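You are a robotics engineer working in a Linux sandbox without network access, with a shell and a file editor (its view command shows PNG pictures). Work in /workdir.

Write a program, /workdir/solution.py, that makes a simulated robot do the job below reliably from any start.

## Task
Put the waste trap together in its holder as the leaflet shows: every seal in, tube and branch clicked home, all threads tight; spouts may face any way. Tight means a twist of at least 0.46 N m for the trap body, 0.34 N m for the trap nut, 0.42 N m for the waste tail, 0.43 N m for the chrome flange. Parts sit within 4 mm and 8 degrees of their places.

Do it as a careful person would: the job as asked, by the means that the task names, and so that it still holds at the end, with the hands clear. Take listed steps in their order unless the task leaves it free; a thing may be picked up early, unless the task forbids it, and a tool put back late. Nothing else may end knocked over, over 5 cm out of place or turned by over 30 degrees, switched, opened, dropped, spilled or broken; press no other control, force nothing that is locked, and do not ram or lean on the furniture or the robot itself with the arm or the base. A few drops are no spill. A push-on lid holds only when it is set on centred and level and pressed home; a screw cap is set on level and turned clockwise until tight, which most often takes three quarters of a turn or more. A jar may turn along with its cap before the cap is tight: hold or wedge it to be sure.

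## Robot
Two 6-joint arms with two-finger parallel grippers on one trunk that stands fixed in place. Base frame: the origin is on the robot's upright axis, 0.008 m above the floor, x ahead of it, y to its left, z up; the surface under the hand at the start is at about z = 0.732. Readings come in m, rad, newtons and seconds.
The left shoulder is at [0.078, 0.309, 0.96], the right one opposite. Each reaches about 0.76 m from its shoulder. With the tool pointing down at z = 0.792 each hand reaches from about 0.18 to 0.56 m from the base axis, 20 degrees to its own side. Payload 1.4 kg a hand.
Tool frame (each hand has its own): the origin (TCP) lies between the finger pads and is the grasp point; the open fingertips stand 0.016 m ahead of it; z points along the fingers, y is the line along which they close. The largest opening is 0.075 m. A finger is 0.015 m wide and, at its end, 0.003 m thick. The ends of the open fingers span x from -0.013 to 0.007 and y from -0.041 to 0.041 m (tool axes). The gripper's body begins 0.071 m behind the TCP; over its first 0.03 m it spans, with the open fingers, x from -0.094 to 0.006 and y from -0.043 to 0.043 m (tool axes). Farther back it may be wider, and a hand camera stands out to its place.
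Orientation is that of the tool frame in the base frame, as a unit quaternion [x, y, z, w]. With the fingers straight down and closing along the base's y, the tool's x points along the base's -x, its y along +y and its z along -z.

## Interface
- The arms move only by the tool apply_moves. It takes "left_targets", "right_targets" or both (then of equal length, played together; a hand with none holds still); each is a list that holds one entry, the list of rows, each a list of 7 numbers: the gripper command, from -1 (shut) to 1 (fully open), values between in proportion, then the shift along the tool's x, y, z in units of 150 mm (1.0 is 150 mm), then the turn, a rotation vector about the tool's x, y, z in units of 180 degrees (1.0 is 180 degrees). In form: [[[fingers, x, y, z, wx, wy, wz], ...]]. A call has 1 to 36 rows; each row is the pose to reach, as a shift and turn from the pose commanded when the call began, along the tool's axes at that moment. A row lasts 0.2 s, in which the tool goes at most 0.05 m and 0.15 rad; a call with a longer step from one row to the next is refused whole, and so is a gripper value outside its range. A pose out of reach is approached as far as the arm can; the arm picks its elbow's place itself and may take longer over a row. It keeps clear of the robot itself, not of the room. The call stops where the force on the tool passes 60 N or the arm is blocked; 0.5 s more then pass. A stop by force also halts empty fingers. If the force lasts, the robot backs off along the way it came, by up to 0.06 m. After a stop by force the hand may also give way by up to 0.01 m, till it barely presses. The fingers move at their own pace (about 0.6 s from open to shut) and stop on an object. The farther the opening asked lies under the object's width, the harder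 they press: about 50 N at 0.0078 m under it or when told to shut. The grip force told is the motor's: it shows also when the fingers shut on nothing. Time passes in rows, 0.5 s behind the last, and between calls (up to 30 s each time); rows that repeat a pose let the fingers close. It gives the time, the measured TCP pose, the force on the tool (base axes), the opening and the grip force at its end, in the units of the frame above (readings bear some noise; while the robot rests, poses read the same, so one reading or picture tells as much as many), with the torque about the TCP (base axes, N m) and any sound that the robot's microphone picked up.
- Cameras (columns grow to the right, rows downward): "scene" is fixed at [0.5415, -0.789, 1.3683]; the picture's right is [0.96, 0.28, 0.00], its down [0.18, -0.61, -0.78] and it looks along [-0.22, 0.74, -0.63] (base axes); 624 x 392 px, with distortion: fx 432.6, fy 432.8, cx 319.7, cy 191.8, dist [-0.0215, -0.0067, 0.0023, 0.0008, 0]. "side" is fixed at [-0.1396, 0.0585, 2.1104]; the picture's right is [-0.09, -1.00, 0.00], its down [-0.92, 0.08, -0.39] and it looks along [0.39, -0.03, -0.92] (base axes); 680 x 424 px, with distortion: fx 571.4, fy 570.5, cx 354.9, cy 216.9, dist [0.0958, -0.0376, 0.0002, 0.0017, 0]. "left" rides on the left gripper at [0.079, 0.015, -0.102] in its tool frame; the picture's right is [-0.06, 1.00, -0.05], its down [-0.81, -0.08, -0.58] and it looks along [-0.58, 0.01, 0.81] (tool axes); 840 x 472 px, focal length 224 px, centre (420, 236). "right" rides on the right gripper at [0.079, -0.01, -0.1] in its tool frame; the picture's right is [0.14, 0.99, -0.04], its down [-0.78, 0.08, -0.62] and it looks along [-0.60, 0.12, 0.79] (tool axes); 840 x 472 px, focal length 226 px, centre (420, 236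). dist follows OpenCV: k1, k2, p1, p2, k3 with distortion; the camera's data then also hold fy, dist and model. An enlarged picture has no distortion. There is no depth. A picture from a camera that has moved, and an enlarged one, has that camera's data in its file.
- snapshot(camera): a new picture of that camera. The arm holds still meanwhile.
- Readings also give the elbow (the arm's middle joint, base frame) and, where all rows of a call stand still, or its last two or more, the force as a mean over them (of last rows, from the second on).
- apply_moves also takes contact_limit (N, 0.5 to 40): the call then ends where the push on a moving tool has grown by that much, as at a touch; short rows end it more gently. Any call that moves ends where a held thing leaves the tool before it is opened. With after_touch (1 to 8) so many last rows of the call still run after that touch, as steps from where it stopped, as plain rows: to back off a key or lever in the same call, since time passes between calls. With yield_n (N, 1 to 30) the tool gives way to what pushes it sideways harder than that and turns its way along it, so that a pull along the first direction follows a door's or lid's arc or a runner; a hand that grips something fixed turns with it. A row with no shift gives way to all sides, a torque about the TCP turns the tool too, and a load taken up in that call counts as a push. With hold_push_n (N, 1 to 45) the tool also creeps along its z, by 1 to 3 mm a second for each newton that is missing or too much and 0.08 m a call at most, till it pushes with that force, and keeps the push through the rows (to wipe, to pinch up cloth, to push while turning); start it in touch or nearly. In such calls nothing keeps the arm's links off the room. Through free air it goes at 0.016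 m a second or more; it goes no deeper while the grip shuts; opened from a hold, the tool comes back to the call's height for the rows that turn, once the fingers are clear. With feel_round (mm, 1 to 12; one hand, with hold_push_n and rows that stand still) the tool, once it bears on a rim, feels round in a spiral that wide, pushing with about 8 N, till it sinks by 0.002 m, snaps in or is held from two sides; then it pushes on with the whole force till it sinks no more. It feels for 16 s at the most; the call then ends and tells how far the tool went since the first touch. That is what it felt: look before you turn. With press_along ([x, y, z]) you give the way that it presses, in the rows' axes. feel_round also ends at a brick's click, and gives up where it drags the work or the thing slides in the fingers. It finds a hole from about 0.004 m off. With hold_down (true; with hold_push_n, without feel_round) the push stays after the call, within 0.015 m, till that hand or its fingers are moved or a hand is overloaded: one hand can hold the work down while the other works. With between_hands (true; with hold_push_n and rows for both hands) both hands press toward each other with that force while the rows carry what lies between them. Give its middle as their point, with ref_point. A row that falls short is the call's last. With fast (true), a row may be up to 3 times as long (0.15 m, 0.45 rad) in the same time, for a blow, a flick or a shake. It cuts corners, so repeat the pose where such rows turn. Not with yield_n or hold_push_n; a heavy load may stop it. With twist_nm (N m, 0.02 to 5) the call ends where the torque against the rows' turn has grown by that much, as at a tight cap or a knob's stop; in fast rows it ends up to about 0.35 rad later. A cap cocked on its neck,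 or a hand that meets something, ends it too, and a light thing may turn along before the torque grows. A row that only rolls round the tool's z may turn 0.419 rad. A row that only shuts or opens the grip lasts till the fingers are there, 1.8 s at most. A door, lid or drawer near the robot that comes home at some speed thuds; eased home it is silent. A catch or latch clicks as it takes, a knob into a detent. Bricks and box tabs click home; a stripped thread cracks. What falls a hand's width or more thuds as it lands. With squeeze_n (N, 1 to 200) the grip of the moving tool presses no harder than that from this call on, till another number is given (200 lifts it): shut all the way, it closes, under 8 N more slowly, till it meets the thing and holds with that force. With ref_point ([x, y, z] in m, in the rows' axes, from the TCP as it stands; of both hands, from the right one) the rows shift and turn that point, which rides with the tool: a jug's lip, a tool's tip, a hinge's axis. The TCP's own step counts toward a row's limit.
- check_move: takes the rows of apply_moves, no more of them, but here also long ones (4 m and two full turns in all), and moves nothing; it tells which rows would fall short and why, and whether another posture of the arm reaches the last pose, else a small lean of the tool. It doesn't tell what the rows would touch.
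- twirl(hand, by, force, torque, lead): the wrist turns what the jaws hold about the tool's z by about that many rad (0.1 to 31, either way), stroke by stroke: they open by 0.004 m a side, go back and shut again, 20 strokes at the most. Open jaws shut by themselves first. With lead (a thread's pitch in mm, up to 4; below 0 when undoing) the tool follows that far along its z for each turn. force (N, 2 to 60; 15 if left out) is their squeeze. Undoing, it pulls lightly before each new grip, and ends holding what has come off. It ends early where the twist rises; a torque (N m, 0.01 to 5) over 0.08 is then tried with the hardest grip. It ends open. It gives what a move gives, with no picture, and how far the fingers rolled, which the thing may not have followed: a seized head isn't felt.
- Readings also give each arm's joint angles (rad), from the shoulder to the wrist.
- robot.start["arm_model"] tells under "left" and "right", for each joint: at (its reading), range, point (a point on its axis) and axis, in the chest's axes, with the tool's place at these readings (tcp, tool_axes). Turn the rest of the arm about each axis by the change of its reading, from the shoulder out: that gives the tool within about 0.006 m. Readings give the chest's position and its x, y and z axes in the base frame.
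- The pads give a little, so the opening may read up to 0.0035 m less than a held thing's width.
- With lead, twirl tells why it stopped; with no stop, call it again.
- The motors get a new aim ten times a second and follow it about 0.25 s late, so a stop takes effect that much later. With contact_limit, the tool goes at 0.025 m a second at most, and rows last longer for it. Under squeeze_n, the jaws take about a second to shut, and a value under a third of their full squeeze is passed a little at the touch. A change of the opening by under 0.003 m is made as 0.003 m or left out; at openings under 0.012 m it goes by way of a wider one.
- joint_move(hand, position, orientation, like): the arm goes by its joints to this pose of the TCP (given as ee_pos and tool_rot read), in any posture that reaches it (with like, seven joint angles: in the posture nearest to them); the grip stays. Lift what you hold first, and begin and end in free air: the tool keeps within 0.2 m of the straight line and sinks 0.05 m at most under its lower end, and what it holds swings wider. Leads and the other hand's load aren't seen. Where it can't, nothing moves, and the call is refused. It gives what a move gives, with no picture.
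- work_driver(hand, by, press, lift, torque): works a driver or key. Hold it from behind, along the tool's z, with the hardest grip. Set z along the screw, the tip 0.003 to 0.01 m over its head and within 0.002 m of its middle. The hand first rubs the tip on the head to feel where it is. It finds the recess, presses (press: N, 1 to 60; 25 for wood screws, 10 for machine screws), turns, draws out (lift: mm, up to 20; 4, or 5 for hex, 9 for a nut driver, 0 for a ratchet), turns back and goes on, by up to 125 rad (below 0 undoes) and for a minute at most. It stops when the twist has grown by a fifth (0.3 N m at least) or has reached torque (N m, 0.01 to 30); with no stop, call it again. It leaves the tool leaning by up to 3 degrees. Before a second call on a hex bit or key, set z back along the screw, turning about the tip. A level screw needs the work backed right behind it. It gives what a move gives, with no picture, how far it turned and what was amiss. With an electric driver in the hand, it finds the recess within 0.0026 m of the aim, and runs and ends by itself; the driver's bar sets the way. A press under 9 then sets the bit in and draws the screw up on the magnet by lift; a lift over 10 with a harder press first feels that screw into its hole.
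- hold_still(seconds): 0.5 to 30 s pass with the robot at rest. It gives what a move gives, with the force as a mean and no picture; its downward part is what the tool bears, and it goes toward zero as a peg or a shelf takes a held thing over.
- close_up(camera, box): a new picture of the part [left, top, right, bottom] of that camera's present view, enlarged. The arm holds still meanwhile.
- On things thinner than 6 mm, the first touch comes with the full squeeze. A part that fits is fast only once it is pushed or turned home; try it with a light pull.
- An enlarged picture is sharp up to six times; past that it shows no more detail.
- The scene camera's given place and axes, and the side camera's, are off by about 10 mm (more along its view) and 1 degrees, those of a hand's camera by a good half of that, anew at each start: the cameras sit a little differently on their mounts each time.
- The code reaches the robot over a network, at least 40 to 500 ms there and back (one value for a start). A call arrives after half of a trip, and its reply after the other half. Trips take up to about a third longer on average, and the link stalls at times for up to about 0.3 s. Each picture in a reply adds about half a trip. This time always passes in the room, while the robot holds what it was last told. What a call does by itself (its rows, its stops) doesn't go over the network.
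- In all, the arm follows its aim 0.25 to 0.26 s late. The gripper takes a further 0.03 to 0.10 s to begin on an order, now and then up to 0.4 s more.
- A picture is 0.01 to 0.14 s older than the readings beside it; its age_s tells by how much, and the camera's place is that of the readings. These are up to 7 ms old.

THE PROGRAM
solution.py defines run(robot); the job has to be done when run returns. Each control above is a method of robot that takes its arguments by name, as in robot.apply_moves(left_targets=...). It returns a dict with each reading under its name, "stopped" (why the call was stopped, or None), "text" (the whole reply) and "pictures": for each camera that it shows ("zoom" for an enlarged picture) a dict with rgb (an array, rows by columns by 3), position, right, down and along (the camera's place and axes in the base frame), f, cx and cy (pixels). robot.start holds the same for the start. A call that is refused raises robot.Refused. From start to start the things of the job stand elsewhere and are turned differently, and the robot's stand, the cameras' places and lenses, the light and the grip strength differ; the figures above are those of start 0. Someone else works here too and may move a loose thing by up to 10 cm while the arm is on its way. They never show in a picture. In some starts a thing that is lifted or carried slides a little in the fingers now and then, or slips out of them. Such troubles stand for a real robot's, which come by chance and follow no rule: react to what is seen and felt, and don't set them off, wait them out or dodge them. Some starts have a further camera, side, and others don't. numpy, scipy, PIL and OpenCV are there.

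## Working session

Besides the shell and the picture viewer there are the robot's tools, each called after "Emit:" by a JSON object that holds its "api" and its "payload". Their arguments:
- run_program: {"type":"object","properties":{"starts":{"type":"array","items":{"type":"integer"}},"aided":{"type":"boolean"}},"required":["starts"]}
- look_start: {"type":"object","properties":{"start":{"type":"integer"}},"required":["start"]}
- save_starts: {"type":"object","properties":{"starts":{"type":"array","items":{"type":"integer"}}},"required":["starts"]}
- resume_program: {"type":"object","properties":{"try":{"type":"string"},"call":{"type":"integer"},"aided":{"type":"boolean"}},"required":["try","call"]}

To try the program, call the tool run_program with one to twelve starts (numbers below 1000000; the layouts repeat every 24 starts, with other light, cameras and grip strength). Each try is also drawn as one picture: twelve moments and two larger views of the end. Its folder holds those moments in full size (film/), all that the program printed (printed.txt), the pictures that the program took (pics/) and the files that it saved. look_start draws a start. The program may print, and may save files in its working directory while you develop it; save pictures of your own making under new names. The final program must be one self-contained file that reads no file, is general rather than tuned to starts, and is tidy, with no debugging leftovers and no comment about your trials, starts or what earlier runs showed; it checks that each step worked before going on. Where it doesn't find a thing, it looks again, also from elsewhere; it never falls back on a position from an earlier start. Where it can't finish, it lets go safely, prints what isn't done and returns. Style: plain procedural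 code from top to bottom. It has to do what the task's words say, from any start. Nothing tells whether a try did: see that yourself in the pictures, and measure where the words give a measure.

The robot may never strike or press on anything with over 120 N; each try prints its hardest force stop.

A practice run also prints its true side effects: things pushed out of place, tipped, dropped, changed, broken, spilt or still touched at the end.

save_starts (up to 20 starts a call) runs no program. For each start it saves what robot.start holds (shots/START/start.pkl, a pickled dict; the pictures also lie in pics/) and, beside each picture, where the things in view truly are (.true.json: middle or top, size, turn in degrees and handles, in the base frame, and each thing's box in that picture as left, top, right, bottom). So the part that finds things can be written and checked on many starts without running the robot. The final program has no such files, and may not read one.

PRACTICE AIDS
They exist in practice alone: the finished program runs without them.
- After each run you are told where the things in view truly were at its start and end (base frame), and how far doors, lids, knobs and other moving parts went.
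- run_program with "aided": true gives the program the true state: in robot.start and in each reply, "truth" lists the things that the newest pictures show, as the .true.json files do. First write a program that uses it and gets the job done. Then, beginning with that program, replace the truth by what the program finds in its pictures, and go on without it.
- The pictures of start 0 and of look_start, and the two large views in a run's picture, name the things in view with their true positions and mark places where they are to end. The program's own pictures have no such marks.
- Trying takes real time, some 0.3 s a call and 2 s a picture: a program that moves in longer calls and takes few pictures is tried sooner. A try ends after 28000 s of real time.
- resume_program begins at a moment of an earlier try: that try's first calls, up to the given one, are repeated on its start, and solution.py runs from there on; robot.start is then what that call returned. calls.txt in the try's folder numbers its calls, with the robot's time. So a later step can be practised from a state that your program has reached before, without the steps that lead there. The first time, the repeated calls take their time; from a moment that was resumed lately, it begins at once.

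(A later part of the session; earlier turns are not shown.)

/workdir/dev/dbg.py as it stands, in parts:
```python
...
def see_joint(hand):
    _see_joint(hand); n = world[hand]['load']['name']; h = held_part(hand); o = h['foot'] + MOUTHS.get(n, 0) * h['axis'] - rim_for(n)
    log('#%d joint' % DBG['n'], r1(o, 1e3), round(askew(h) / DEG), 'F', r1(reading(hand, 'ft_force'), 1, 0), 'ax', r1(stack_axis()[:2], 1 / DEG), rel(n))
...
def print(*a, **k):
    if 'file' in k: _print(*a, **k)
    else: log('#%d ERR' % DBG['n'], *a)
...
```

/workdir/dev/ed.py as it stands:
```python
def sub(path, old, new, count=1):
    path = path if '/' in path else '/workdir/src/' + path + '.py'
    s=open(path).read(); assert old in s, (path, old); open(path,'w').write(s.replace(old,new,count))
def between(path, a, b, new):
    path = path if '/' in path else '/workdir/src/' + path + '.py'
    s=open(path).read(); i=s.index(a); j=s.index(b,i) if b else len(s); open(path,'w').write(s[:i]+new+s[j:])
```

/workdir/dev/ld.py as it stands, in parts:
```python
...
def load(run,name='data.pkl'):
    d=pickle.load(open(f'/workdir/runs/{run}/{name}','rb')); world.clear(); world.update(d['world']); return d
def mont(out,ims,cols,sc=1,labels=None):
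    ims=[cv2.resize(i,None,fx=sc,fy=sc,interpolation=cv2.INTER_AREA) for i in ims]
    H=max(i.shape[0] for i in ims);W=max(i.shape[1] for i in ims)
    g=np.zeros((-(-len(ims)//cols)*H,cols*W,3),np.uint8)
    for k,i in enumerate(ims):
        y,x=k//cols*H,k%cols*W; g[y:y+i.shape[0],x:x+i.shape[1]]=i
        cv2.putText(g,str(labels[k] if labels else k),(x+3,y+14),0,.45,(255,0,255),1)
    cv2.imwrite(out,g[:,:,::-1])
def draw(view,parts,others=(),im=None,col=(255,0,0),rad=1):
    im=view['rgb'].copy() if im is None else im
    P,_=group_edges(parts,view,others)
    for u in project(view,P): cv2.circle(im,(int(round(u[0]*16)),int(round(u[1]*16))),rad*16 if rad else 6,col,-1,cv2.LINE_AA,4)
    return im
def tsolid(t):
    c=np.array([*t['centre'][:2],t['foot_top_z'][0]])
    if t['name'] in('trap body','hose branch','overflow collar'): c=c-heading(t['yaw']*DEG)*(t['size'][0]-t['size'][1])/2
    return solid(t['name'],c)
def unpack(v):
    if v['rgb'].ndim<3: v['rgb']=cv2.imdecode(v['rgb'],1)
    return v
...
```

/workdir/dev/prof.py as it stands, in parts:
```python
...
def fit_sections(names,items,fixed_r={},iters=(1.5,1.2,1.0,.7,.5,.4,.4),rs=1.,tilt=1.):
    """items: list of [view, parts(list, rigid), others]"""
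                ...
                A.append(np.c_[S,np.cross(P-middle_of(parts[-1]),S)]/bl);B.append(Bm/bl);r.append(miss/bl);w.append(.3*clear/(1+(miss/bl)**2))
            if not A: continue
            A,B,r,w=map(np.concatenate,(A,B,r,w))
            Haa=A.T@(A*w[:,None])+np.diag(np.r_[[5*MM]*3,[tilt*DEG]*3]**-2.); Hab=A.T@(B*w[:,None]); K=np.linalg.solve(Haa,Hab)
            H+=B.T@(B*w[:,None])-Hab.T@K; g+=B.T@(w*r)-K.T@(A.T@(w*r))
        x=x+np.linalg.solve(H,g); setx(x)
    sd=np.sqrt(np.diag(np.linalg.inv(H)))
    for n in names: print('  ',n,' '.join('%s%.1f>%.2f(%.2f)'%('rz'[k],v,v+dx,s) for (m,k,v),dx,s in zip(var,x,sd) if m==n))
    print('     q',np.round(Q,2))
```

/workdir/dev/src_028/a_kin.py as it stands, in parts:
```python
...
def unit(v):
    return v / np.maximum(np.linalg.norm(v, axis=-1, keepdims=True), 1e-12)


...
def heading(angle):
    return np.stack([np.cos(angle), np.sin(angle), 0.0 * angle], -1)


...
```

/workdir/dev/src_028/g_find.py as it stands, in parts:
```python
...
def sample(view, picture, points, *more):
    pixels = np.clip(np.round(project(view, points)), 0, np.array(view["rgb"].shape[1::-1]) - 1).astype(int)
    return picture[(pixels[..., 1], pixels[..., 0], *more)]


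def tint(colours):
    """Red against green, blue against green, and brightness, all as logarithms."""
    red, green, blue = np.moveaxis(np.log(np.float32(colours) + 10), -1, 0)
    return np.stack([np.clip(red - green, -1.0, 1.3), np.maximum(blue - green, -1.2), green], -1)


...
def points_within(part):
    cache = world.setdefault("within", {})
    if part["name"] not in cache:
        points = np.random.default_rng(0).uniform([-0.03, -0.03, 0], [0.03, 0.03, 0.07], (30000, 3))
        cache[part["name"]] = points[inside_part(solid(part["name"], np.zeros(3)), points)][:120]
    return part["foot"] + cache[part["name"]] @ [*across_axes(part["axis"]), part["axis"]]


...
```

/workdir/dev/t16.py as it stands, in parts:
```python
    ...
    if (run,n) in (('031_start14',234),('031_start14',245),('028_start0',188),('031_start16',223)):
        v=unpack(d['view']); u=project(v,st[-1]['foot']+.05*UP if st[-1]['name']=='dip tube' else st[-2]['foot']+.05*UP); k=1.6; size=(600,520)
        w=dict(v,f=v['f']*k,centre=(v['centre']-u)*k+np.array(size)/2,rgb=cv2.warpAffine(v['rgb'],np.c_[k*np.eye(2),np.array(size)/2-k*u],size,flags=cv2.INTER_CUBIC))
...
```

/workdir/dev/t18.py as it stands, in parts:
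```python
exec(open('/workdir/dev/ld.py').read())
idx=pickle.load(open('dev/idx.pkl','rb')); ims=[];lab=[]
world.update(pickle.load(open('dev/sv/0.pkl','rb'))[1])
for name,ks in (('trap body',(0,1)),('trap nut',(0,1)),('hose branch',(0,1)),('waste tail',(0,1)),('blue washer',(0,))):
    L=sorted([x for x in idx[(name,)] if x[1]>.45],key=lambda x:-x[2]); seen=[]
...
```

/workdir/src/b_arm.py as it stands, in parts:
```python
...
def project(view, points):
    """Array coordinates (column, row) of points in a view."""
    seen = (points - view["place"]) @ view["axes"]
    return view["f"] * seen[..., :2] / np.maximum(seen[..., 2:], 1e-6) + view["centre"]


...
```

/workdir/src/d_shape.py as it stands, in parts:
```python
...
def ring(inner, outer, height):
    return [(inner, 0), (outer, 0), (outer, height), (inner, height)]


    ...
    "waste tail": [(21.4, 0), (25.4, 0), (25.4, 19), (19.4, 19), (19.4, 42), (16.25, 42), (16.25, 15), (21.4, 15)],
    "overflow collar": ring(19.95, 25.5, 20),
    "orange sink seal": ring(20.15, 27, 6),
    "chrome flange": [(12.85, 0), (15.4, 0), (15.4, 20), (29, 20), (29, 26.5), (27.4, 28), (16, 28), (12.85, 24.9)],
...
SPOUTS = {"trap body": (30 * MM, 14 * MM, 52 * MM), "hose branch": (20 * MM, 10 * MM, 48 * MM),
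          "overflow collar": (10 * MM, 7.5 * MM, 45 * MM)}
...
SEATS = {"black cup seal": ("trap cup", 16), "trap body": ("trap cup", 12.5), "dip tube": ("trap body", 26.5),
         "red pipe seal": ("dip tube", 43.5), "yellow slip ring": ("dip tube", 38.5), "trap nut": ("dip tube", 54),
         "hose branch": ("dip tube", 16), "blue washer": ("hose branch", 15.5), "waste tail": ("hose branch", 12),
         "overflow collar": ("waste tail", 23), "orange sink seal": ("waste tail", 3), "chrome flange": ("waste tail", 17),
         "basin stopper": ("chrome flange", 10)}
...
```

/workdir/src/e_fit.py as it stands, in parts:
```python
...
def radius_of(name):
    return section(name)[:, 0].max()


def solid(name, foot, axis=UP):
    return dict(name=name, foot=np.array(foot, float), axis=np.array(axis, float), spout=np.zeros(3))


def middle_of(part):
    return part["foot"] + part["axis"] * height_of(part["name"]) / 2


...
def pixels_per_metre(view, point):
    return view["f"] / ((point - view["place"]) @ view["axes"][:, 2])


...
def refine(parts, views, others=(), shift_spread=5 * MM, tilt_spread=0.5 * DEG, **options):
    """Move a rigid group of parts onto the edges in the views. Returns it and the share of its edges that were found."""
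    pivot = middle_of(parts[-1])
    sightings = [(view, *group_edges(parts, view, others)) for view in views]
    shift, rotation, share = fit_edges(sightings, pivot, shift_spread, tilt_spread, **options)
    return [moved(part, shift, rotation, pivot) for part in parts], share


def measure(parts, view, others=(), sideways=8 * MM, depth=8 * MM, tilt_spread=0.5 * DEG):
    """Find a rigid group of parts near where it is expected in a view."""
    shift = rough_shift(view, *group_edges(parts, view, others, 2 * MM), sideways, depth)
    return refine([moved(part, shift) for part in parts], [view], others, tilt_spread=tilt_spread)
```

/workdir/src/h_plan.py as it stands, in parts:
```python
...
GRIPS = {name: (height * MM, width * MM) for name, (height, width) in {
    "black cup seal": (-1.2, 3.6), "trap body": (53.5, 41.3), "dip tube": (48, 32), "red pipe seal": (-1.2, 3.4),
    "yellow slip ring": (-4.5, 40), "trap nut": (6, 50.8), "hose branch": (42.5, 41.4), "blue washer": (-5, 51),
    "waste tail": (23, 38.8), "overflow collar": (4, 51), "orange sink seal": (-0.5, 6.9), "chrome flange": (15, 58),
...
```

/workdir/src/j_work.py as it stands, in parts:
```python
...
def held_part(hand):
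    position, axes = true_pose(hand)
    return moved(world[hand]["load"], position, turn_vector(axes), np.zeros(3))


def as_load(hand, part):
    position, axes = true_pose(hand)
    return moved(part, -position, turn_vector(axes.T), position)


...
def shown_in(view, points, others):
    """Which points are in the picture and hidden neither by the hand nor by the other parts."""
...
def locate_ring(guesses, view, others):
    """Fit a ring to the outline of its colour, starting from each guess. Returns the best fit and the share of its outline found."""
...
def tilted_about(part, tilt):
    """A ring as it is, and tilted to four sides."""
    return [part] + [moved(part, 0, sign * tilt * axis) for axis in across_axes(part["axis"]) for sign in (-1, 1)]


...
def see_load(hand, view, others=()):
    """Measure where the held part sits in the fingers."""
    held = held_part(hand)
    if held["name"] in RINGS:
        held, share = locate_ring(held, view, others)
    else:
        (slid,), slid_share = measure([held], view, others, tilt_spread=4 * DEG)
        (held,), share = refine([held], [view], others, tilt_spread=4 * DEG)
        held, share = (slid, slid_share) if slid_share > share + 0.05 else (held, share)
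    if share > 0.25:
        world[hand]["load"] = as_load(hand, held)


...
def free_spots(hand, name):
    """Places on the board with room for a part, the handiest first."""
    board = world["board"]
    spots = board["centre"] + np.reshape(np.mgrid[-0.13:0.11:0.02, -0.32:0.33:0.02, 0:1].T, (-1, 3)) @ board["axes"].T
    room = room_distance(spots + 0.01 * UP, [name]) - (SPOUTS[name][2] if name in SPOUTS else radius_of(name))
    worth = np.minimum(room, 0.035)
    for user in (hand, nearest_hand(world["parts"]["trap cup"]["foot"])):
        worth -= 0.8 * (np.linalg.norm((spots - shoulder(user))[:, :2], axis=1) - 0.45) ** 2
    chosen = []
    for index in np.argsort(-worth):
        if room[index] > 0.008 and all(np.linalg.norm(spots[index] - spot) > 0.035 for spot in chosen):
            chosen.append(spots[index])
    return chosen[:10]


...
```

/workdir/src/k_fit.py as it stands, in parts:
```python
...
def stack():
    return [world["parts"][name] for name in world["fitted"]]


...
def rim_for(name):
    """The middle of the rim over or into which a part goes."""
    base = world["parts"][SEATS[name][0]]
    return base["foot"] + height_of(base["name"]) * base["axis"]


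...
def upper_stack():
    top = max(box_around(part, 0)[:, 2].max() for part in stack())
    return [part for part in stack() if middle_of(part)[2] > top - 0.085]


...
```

View /workdir/dev/a.png

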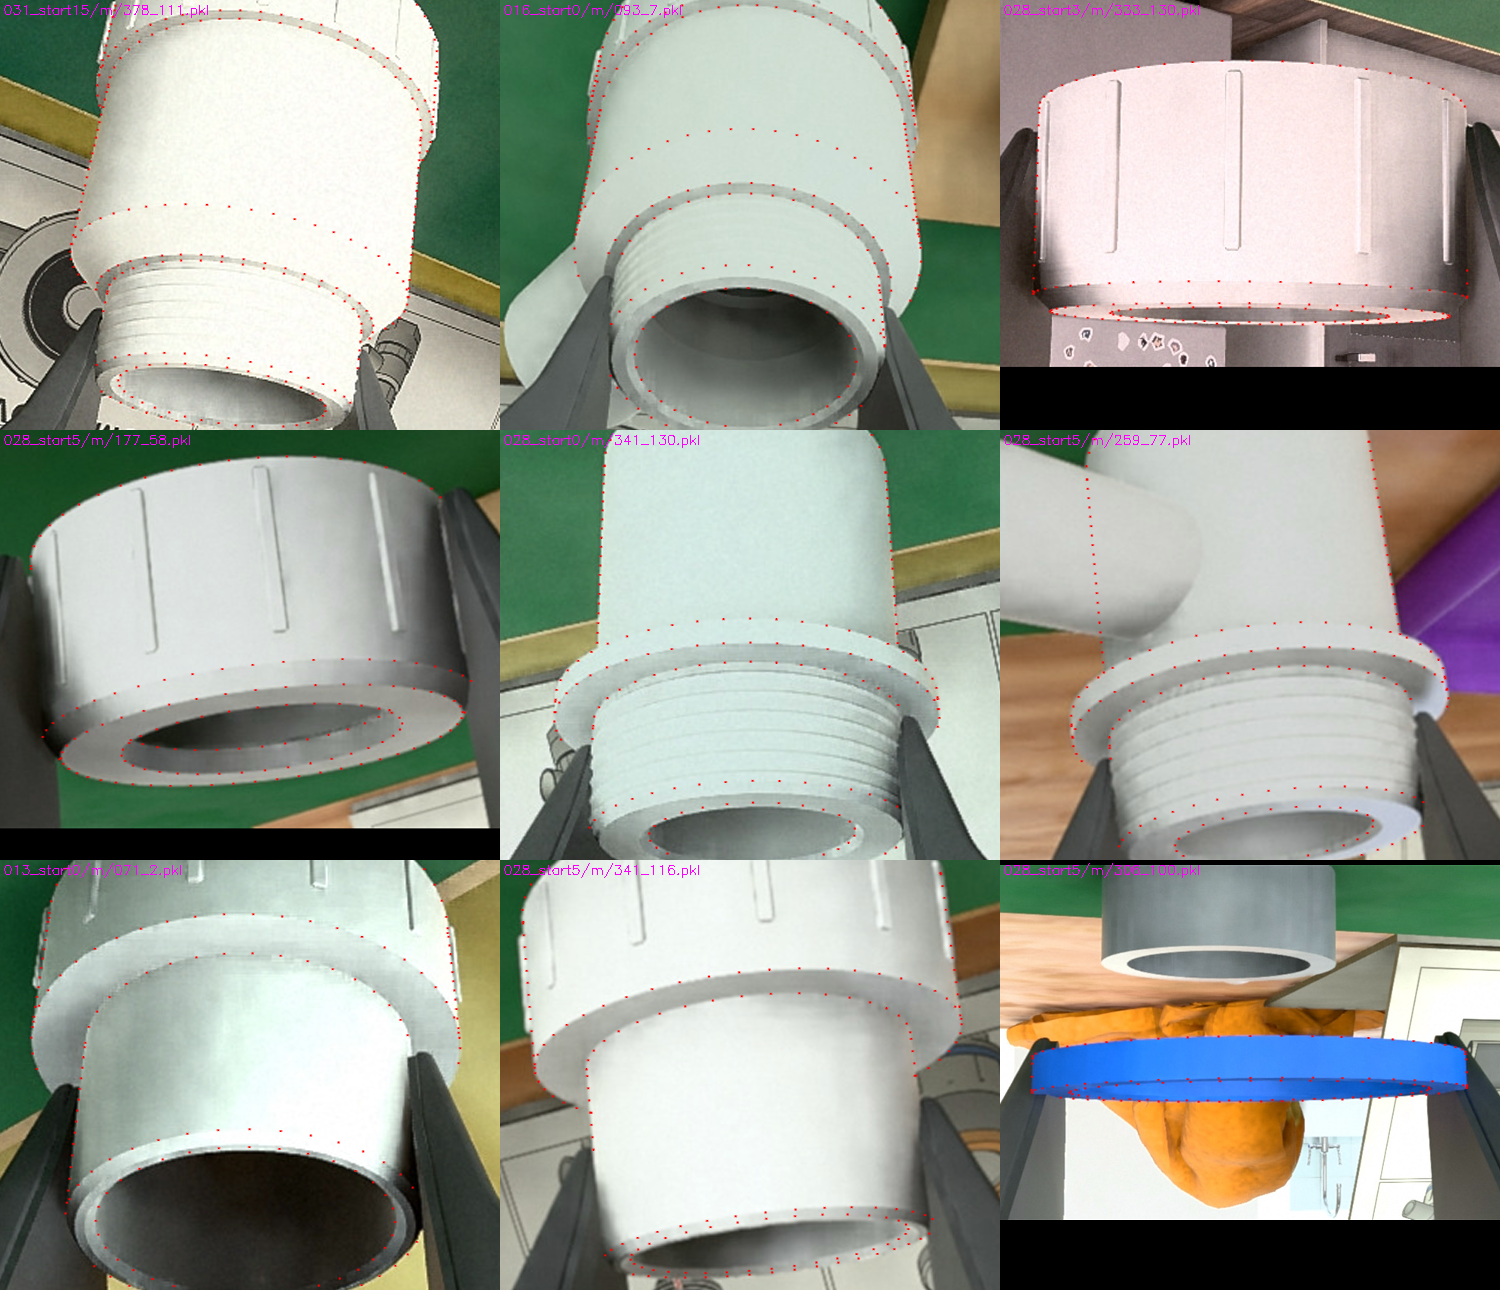

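```bash
cd /workdir && cat > dev/t19.py <<'E'
exec(open('/workdir/dev/ld.py').read()); exec(open('/workdir/dev/prof.py').read().replace("print('     q',np.round(Q,2))","print('     q',np.round(np.mean(Q),2),len(Q))"))
idx=pickle.load(open('dev/idx.pkl','rb'))
world.update(pickle.load(open('dev/sv/0.pkl','rb'))[1])
SECTIONS.update({"trap cup": [(0, 18), (29.6, 18), (29.6, 36), (25.3, 36), (25.3, 51), (24.3,52), (21.9, 52), (21.9, 19), (0, 19)],
"trap body": [(26.2, 0), (29.4, 0), (29.4, 14.6), (27.6, 14.6), (27.6, 45.9), (22.5, 51), (20.65, 51), (20.65, 64),(19.6,65),(17.6,65),(16.5,64.01), (16.5, 29)],
"dip tube": [(13.3,0),(15,0),(16,1),(16,69),(15,70),(13.3,70)],
"hose branch": [(16.6, 0), (20.6, 0), (20.6, 37.9), (25.5, 37.9), (25.5, 41), (20.7, 41), (20.7, 55),(19.6,56), (13.3, 56),(13.3, 20)],
"waste tail": [(21.4, 0), (25.4, 0), (25.4, 19), (19.4, 19), (19.4, 41),(18.5,42),(17,42), (16, 41.01), (16, 15), (21.4, 15)]})
def items(name,n=8):
    by={}
    for x in idx[(name,)]:
        if x[1]>.45: by.setdefault(x[0].split('/')[1].split('_')[1],[]).append(x)
    out=[]
    for L in by.values():
        L=sorted(L,key=lambda x:-x[1])[:3*n]
        for x in L[::len(L)//n+1]:
            d=pickle.load(open(x[0],'rb'))
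            if d['truth'].get('trap cup',{}).get('tilt',0)<3: out.append([unpack(d['view']),d['after'],list(d['others'])])
    return out
for name in ('trap cup','trap body','dip tube','trap nut','hose branch','waste tail','black cup seal','red pipe seal','yellow slip ring','blue washer'):
    fit_sections([name],items(name),fixed_r={(name,max(r for r,z in SECTIONS[name]))} if name in RINGS+('trap cup',) else {},iters=(.8,.6,.5,.4,.4,.3,.3,.3),tilt=3)
E
python dev/t19.py; python - <<'E'
import json,glob
t=json.load(open(sorted(glob.glob('/workdir/shots/0/**/*scene*.true.json',recursive=True))[0]))
print([(x['name'],x['size']) for x in (t if isinstance(t,list) else t['things'])])
E
```

```text
   trap cup r21.9>21.60(0.02) r24.3>24.19(0.02) r25.3>25.21(0.02) r29.6>29.60(0.02) z18.0>18.18(0.03) z19.0>18.52(0.05) z36.0>36.34(0.02) z51.0>51.23(0.01)
     q 0.61 60
   trap body r16.5>16.33(0.01) r17.6>17.40(0.01) r19.6>19.44(0.01) r20.6>20.59(0.01) r22.5>22.47(0.01) r26.2>26.20(1.00) r27.6>27.54(0.01) r29.4>29.53(0.01) z14.6>14.18(0.02) z29.0>30.18(0.12) z45.9>44.99(0.02) z51.0>50.06(0.01) z64.0>64.03(0.02) z64.0>63.96(0.01)
     q 0.67 51
   dip tube r13.3>13.11(0.01) r15.0>15.03(0.01) r16.0>16.01(0.01) z1.0>1.12(0.03) z69.0>68.93(0.02)
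     q 0.76 53
   trap nut r16.4>16.53(0.02) r21.3>21.81(0.16) r23.4>23.45(0.02) r25.4>25.50(0.03) z20.8>20.73(0.03) z22.0>21.99(0.02)
     q 0.71 17
   hose branch r13.3>14.34(0.03) r16.6>16.60(1.00) r19.6>19.37(0.03) r20.6>20.45(0.02) r20.7>20.64(0.02) r25.5>25.45(0.02) z20.0>20.00(1.00) z37.9>36.99(0.03) z41.0>40.10(0.02) z55.0>54.03(0.04)
     q 0.68 15
   waste tail r16.0>16.33(0.02) r17.0>17.40(0.02) r18.5>18.44(0.03) r19.4>19.50(0.02) r21.4>21.77(0.13) r25.4>25.45(0.02) z15.0>14.05(0.15) z19.0>18.06(0.02) z41.0>40.96(0.03) z41.0>40.97(0.02)
     q 0.76 7
   black cup seal r26.0>26.26(0.02) r29.6>29.61(0.02)
     q 0.79 55
   red pipe seal r16.6>17.02(0.02) r20.0>19.99(0.02)
     q 0.72 35
   yellow slip ring r16.5>16.98(0.02) r20.0>19.99(0.02)
     q 0.62 31
   blue washer r21.2>21.63(0.02) r25.5>25.50(0.02)
     q 0.78 8
[('black cup seal', [0.059, 0.059, 0.004]), ('red pipe seal', [0.04, 0.04, 0.005]), ('yellow slip ring', [0.04, 0.04, 0.004]), ('blue washer', [0.051, 0.051, 0.004]), ('overflow collar', [0.07, 0.051, 0.02]), ('orange sink seal', [0.054, 0.054, 0.006]), ('basin stopper', [0.038, 0.038, 0.028]), ('trap body', [0.082, 0.059, 0.065]), ('dip tube', [0.032, 0.032, 0.07]), ('trap nut', [0.051, 0.051, 0.024]), ('hose branch', [0.074, 0.051, 0.056]), ('waste tail', [0.051, 0.051, 0.042]), ('chrome flange', [0.058, 0.058, 0.028]), ('trap cup', [0.059, 0.059, 0.052]), ('green work board', [0.76, 0.345, 0.027]), ('numbered head', [0.047, 0.047, 0.042])]
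```

```bash
cd /workdir && python - <<'E'
exec(open('/workdir/dev/ed.py').read())
between('d_shape','    "trap cup": [(0, 18)','    "overflow collar": ring','''    "trap cup": [(0, 18), (29.5, 18), (29.5, 36.2), (25.1, 36.2), (25.1, 51), (24.05, 52), (21.5, 52), (21.5, 19), (0, 19)],
    "black cup seal": ring(26.2, 29.5, 4),
    "trap body": [(26.2, 0), (29.5, 0), (29.5, 14), (27.5, 14), (27.5, 45), (22.5, 50), (20.55, 50), (20.55, 64), (19.45, 65),
                  (17.45, 65), (16.4, 64), (16.4, 30)],
    "dip tube": [(13.05, 0), (15, 0), (16, 1), (16, 69), (15, 70), (13.05, 70)],
    "red pipe seal": ring(17, 20, 5),
    "yellow slip ring": ring(17, 20, 4),
    "trap nut": [(21.7, 0), (25.5, 0), (25.5, 22), (23.5, 24), (16.55, 24), (16.55, 20.8), (21.7, 20.8)],
    "hose branch": [(16.6, 0), (20.5, 0), (20.5, 37), (25.5, 37), (25.5, 40), (20.6, 40), (20.6, 54.8), (19.45, 56), (14.4, 56),
                    (14.4, 20)],
    "blue washer": ring(21.65, 25.5, 4),
    "waste tail": [(21.7, 0), (25.5, 0), (25.5, 18), (19.5, 18), (19.5, 41), (18.5, 42), (17.45, 42), (16.4, 41), (16.4, 14),
                   (21.7, 14)],
''')
E
cd dev && cat > f3.py <<'E'
exec(open('ld.py').read()); exec(open('prof.py').read())
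V={}
for run in('007_start16','007_start0'):
  d=load(run)
  for v in d['close']:
    if v['name'] not in('overflow collar','orange sink seal','chrome flange','basin stopper'): continue
    p=tsolid(d['truth'][v['name']]); g,q=measure([p],unpack(v),sideways=12*MM,depth=10*MM,tilt_spread=3*DEG)
    V.setdefault(v['name'],[]).append([v,g,[]])
ims=[]
for n,items in V.items():
    fit_sections([n],items,fixed_r={(n,max(r for r,z in SECTIONS[n]))},tilt=3,iters=(1,.8,.6,.5,.4,.4,.3,.3,.3))
    for k in (1,3) if n[0] in 'cb' else ():
        v,(p,),_=items[k]; size=(600,520); u=project(v,middle_of(p)); k=size[0]/(2.5*radius_of(n)*pixels_per_metre(v,middle_of(p)))
        w=dict(v,f=v['f']*k,centre=(v['centre']-u)*k+np.array(size)/2,rgb=cv2.warpAffine(v['rgb'],np.c_[k*np.eye(2),np.array(size)/2-k*u],size,flags=cv2.INTER_CUBIC)); ims.append(draw(w,[p],rad=0))
mont('a.png',ims,2,.9)
E
python f3.py
```

```text
Traceback (most recent call last):
  File "/workdir/dev/f3.py", line 4, in <module>
    d=load(run)
  File "<string>", line 5, in load
FileNotFoundError: [Errno 2] No such file or directory: '/workdir/runs/007_start16/data.pkl'
```

View /workdir/dev/a.png

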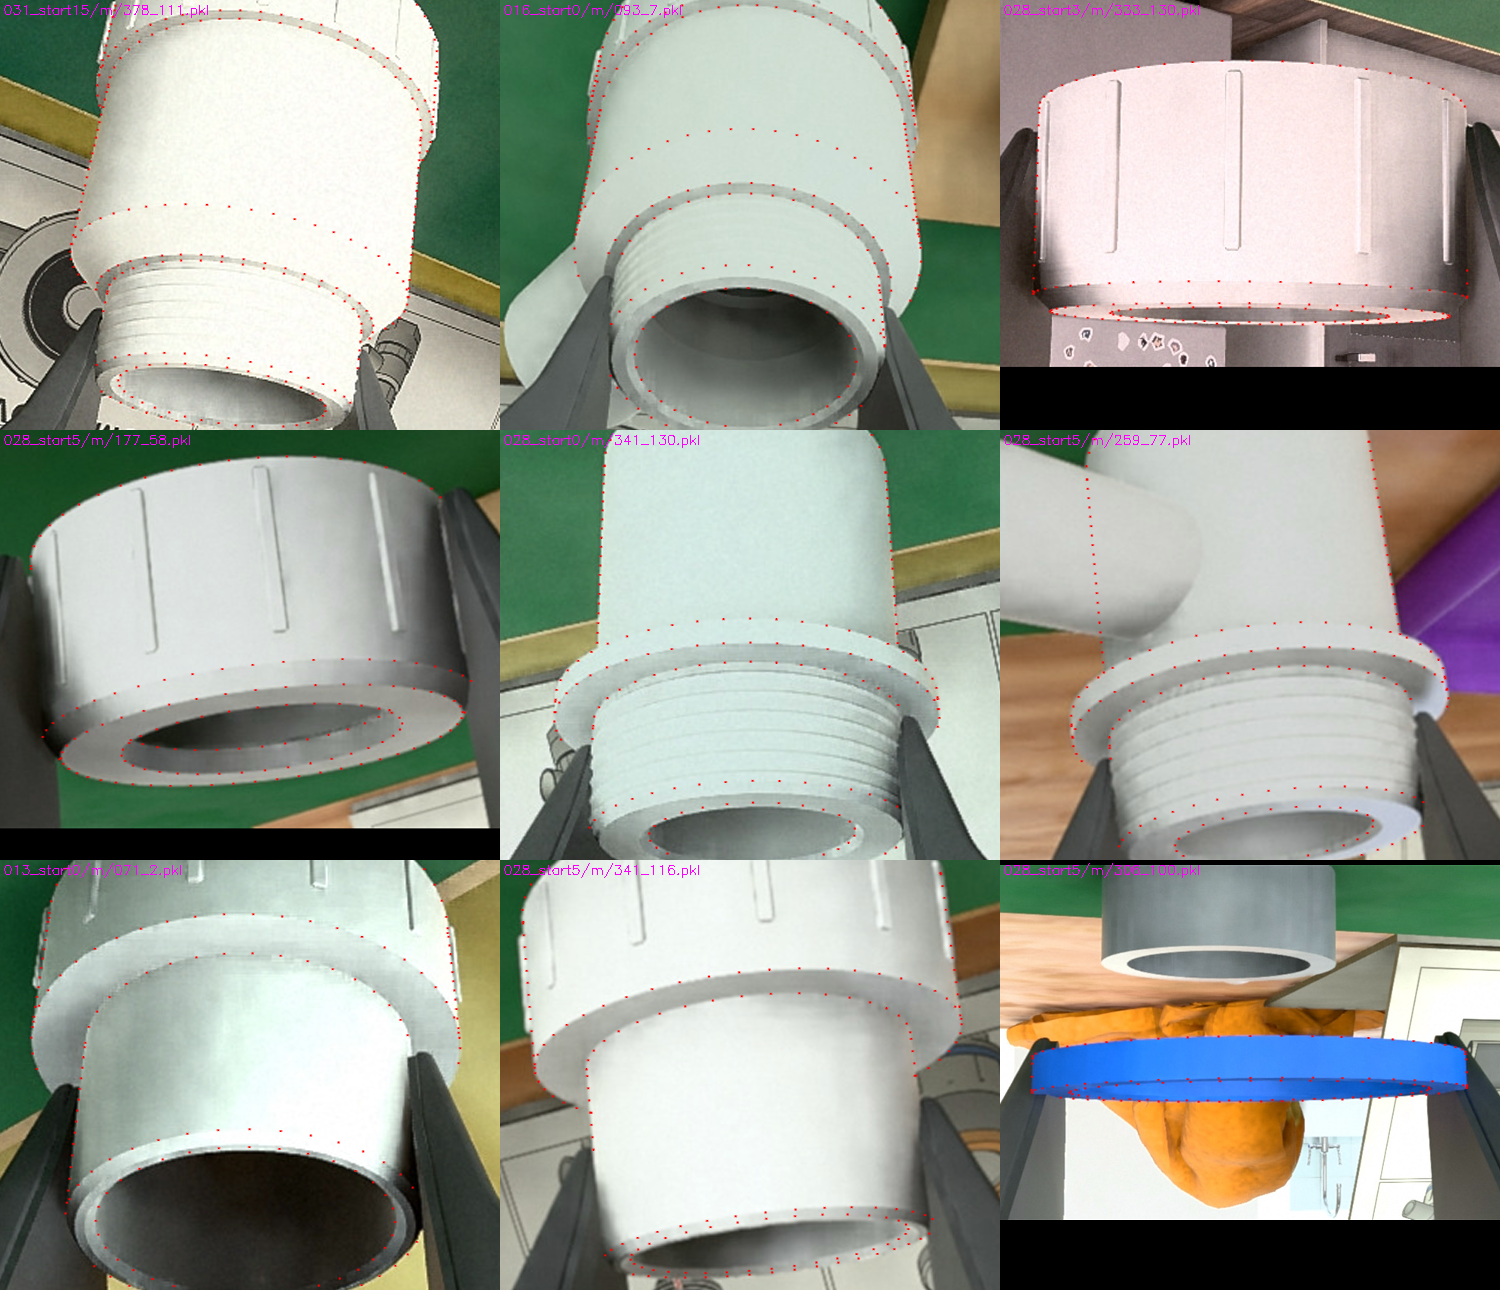

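```bash
cd /workdir && sed -i 's/ring(19.95, 25.5, 20)/ring(20.3, 25.5, 20)/; s/ring(20.15, 27, 6)/ring(20.55, 27, 6)/' src/d_shape.py && cat > dev/jb.py <<'E'
# joint benchmark: held part against the stack
exec(open('/workdir/dev/ld.py').read())
def centre(t):
    c=np.array(t['centre'],float)
    return c-heading(t['yaw']*DEG)*(t['size'][0]-t['size'][1])/2 if t['name'] in SPOUTS else c
def cases(pat=('02[5789]_*','03[1-9]_*','0[4-9]?_*')):
    for run in sorted(sum([glob.glob('/workdir/runs/'+p) for p in pat],[])):
        cks=sorted(glob.glob(run+'/ck*.pkl'))+glob.glob('/workdir/dev/sv/%s.pkl'%run.split('start')[-1])
        if not cks: continue
        world.update(pickle.load(open(cks[0],'rb'))[1]); g={}
        for f in sorted(glob.glob(run+'/m/*.pkl'),key=lambda f:int(f.split('_')[-1][:-4])): g.setdefault(int(os.path.basename(f).split('_')[0]),[]).append(f)
        for n,fs in g.items():
            if len(fs)<2: continue
            ds=[pickle.load(open(f,'rb')) for f in fs[:2]]
            if ds[0]['truth']['trap cup']['tilt']>8: continue
            for kind,(a,b) in (('held',ds),('trap',ds[::-1])):
                name=a['after'][0]['name']
                if len(a['after'])==1 and name in SEATS and any(p['name']==SEATS[name][0] for p in b['after']): yield run.split('/')[-1],n,name,kind,a,b; break
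def terr(d,part,st):
    T=d['truth']; base=[p for p in st if p['name']==SEATS[part['name']][0]][0]
    return (middle_of(part)-middle_of(base)-centre(T[part['name']])+centre(T[base['name']]))/MM
def crop(v,groups,at,width,size=(420,420)):
    u=project(v,at); k=size[0]/(width*pixels_per_metre(v,at))
    w=dict(v,f=v['f']*k,centre=(v['centre']-u)*k+np.array(size)/2,rgb=cv2.warpAffine(v['rgb'],np.c_[k*np.eye(2),np.array(size)/2-k*u],size,flags=cv2.INTER_CUBIC)); im=None
    for i,g in enumerate(groups): im=draw(w,g,sum(groups[:i]+groups[i+1:],[]),im,col=[(0,200,255),(255,0,0)][i],rad=0)
    return im
def set_stack(parts):
    world['parts']={p['name']:p for p in parts}; world['fitted']=[p['name'] for p in parts]
    if 'trap cup' not in world['parts']: world['parts']['trap cup']=solid('trap cup',parts[0]['foot']-.2*parts[0]['axis'],parts[0]['axis']); world['fitted'].insert(0,'trap cup')
if __name__=='__main__':
    E={};bad=[];last=None;t0=time.time()
    for run,n,name,kind,a,b in cases(*([sys.argv[1:]] if sys.argv[1:] else [])):
        if kind=='trap': last=None; continue
        v=unpack(a['view']); hand=v['hand']; true_joints=lambda h:v['q']; look_at_joint=lambda h,p:v
        if last!=(run,name): world[hand]['load']=as_load(hand,a['before'][0]); set_stack(b['before'])
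        last=(run,name); see_joint(hand); part=held_part(hand); e=terr(a,part,stack())
        los=unit(part['foot']-v['place']); side=unit(np.cross(los,UP)); e=e@np.array([los,side,np.cross(side,los)]).T
        E.setdefault(name,{}).setdefault(run.split('start')[1],[]).append(e)
        if np.linalg.norm(e)>3: bad.append((crop(v,[[part],upper_stack()],rim_for(name),.1),'%s:%d %s'%(run,n,np.round(e,1))))
    for k,x in E.items():
        al=np.concatenate(list(x.values())); print(k,len(al),'mean',al.mean(0).round(1),'sd',al.std(0).round(1),'max',np.abs(al).max(0).round(1),' '.join('%s:%.1f'%(s,np.mean(e,0)[0]) for s,e in x.items()))
    print(len(bad),time.time()-t0); bad=bad[::len(bad)//8+1]
    if bad: mont('/workdir/dev/a.png',[b[0] for b in bad],4,1,[b[1] for b in bad])
E
python - <<'E'
exec(open('/workdir/dev/ed.py').read())
sub('j_work','held, share = locate_ring(held, view, others)','held, share = locate_ring(tilted_about(held, 10 * DEG), view, others)')
E
python dev/jb.py
```

```text
black cup seal 202 mean [ 0.9 -0.   0.2] sd [0.5 0.6 0.5] max [2.5 1.7 2.4] 0:0.7 1:1.0 2:1.0 3:0.7 5:1.4 12:0.7 13:0.2 14:0.4 15:1.1 16:0.7
trap body 131 mean [ 1.2 -0.4  0.1] sd [0.9 0.7 0.7] max [4.5 1.9 2.6] 0:2.0 2:1.4 3:1.2 1:1.6 5:0.7 12:0.9 13:-0.7 14:-0.9 16:1.3
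dip tube 39 mean [1.9 0.1 0.4] sd [0.5 0.9 0.6] max [3.1 1.8 1.9] 0:1.3 1:2.1 3:1.6 5:1.9 14:1.7 16:2.3 2:1.8
red pipe seal 61 mean [ 0.5 -0.3  0. ] sd [1.4 0.5 1.2] max [5.4 1.4 7.7] 0:1.5 3:1.0 1:-0.1 14:1.5 16:1.2
yellow slip ring 59 mean [-0.5 -0.6 -0.8] sd [2.9 1.9 1.9] max [6.7 6.8 6. ] 0:0.4 3:-0.0 5:-0.8 1:0.4 14:-5.7
trap nut 21 mean [ 0.3  0.2 -0.7] sd [1.4 0.6 1.1] max [4.4 1.3 4.7] 0:0.6 3:0.1 5:0.1
hose branch 12 mean [ 1.5 -0.6 -1. ] sd [1.1 0.6 1.6] max [3.5 1.6 3.6] 0:2.6 5:0.7
blue washer 5 mean [-2.3 -0.2 -0.6] sd [1.1 0.2 0.3] max [3.7 0.6 0.9] 5:-2.3
waste tail 13 mean [ 0.1 -0.2  0.2] sd [1.5 0.4 0.6] max [5.1 0.9 1.4] 5:0.1
41 95.40191507339478
```

View /workdir/dev/a.png

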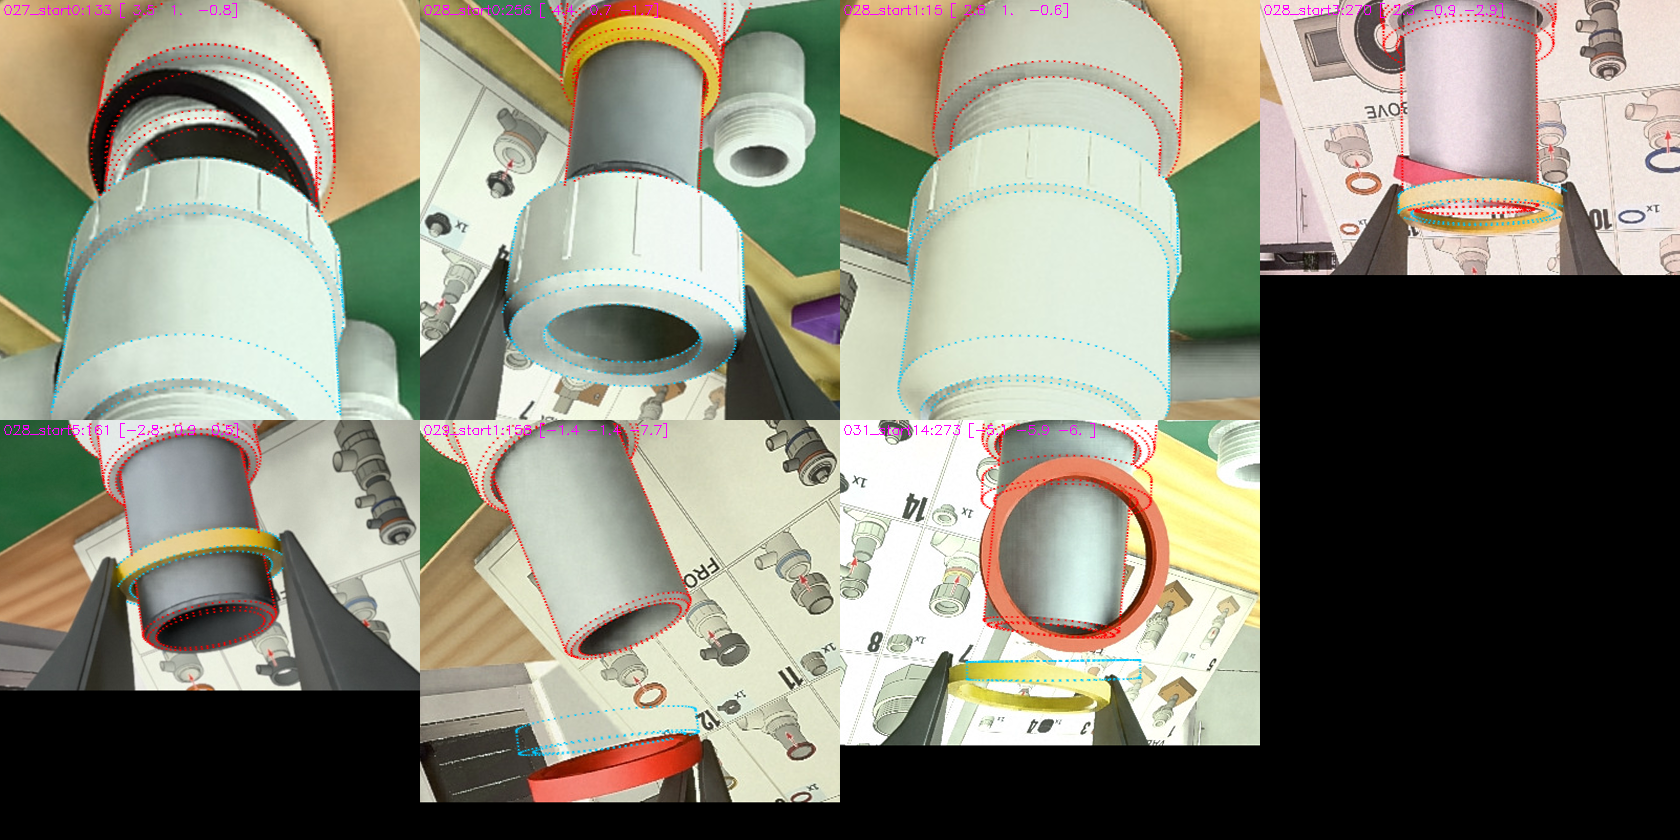

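```bash
cd /workdir && cat > dev/t20.py <<'E'
exec(open('/workdir/dev/ld.py').read())
idx=pickle.load(open('dev/idx.pkl','rb'))
world.update(pickle.load(open('dev/sv/0.pkl','rb'))[1])
for name in RINGS[1:]:
    by={}
    for x in idx[(name,)][::2]:
        d=pickle.load(open(x[0],'rb')); v=unpack(d['view']); (p,),s=refine(d['after'],[v],d['others'],tilt_spread=4*DEG)
        if s<.5: continue
        P=points_within(p); P=P[shown_in(v,P,d['others'])]
        by.setdefault(x[0].split('/')[1].split('start')[1],[]).append(tint(sample(v,cv2.GaussianBlur(v['rgb'],(0,0),.8),P)))
    for s,t in by.items():
        t=np.concatenate(t); m,sp=np.float32(TINTS[name]); L=np.exp(-.5*(((t-m)/sp)**2).sum(1))
        print(name[:6],s,np.percentile(t,[10,50,90],axis=0).T.round(2).astype(float).round(2).tolist(),np.percentile(L,[10,50]).round(2))
E
python dev/t20.py
```

```text
red pi 0 [[0.66, 0.94, 1.13], [-1.2, -0.59, -0.27], [3.76, 4.37, 4.84]] [0.2  0.59]
red pi 3 [[0.71, 1.23, 1.3], [0.05, 0.16, 0.22], [3.47, 4.13, 4.85]] [0.21 0.42]
red pi 1 [[0.52, 1.01, 1.3], [-0.78, -0.3, -0.09], [3.95, 4.48, 5.03]] [0.13 0.49]
red pi 14 [[0.52, 0.76, 0.94], [-1.18, -0.52, -0.26], [3.71, 4.43, 4.9]] [0.17 0.46]
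red pi 16 [[0.7, 1.17, 1.3], [0.03, 0.11, 0.16], [3.3, 4.17, 4.86]] [0.11 0.43]
yellow 0 [[0.05, 0.15, 0.18], [-1.2, -1.2, -0.39], [4.72, 5.2, 5.41]] [0.23 0.51]
yellow 1 [[0.0, 0.06, 0.09], [-1.2, -1.2, -0.37], [5.0, 5.41, 5.55]] [0.43 0.66]
yellow 3 [[0.08, 0.17, 0.28], [-0.93, -0.4, -0.19], [4.95, 5.36, 5.48]] [0.15 0.38]
yellow 5 [[0.11, 0.18, 0.21], [-1.2, -1.2, -0.4], [4.75, 5.2, 5.41]] [0.21 0.41]
yellow 14 [[-0.01, 0.05, 0.12], [-1.07, -0.47, -0.22], [4.98, 5.4, 5.5]] [0.3  0.68]
blue w 0 [[-1.0, -0.65, -0.42], [0.35, 0.41, 0.47], [4.23, 4.93, 5.06]] [0.43 0.71]
blue w 5 [[-1.0, -0.92, -0.42], [0.44, 0.67, 0.72], [4.33, 4.69, 5.11]] [0.34 0.54]
orange 0 [[0.39, 0.41, 0.44], [-1.2, -1.2, -0.97], [4.57, 4.96, 5.06]] [0.54 0.78]
```

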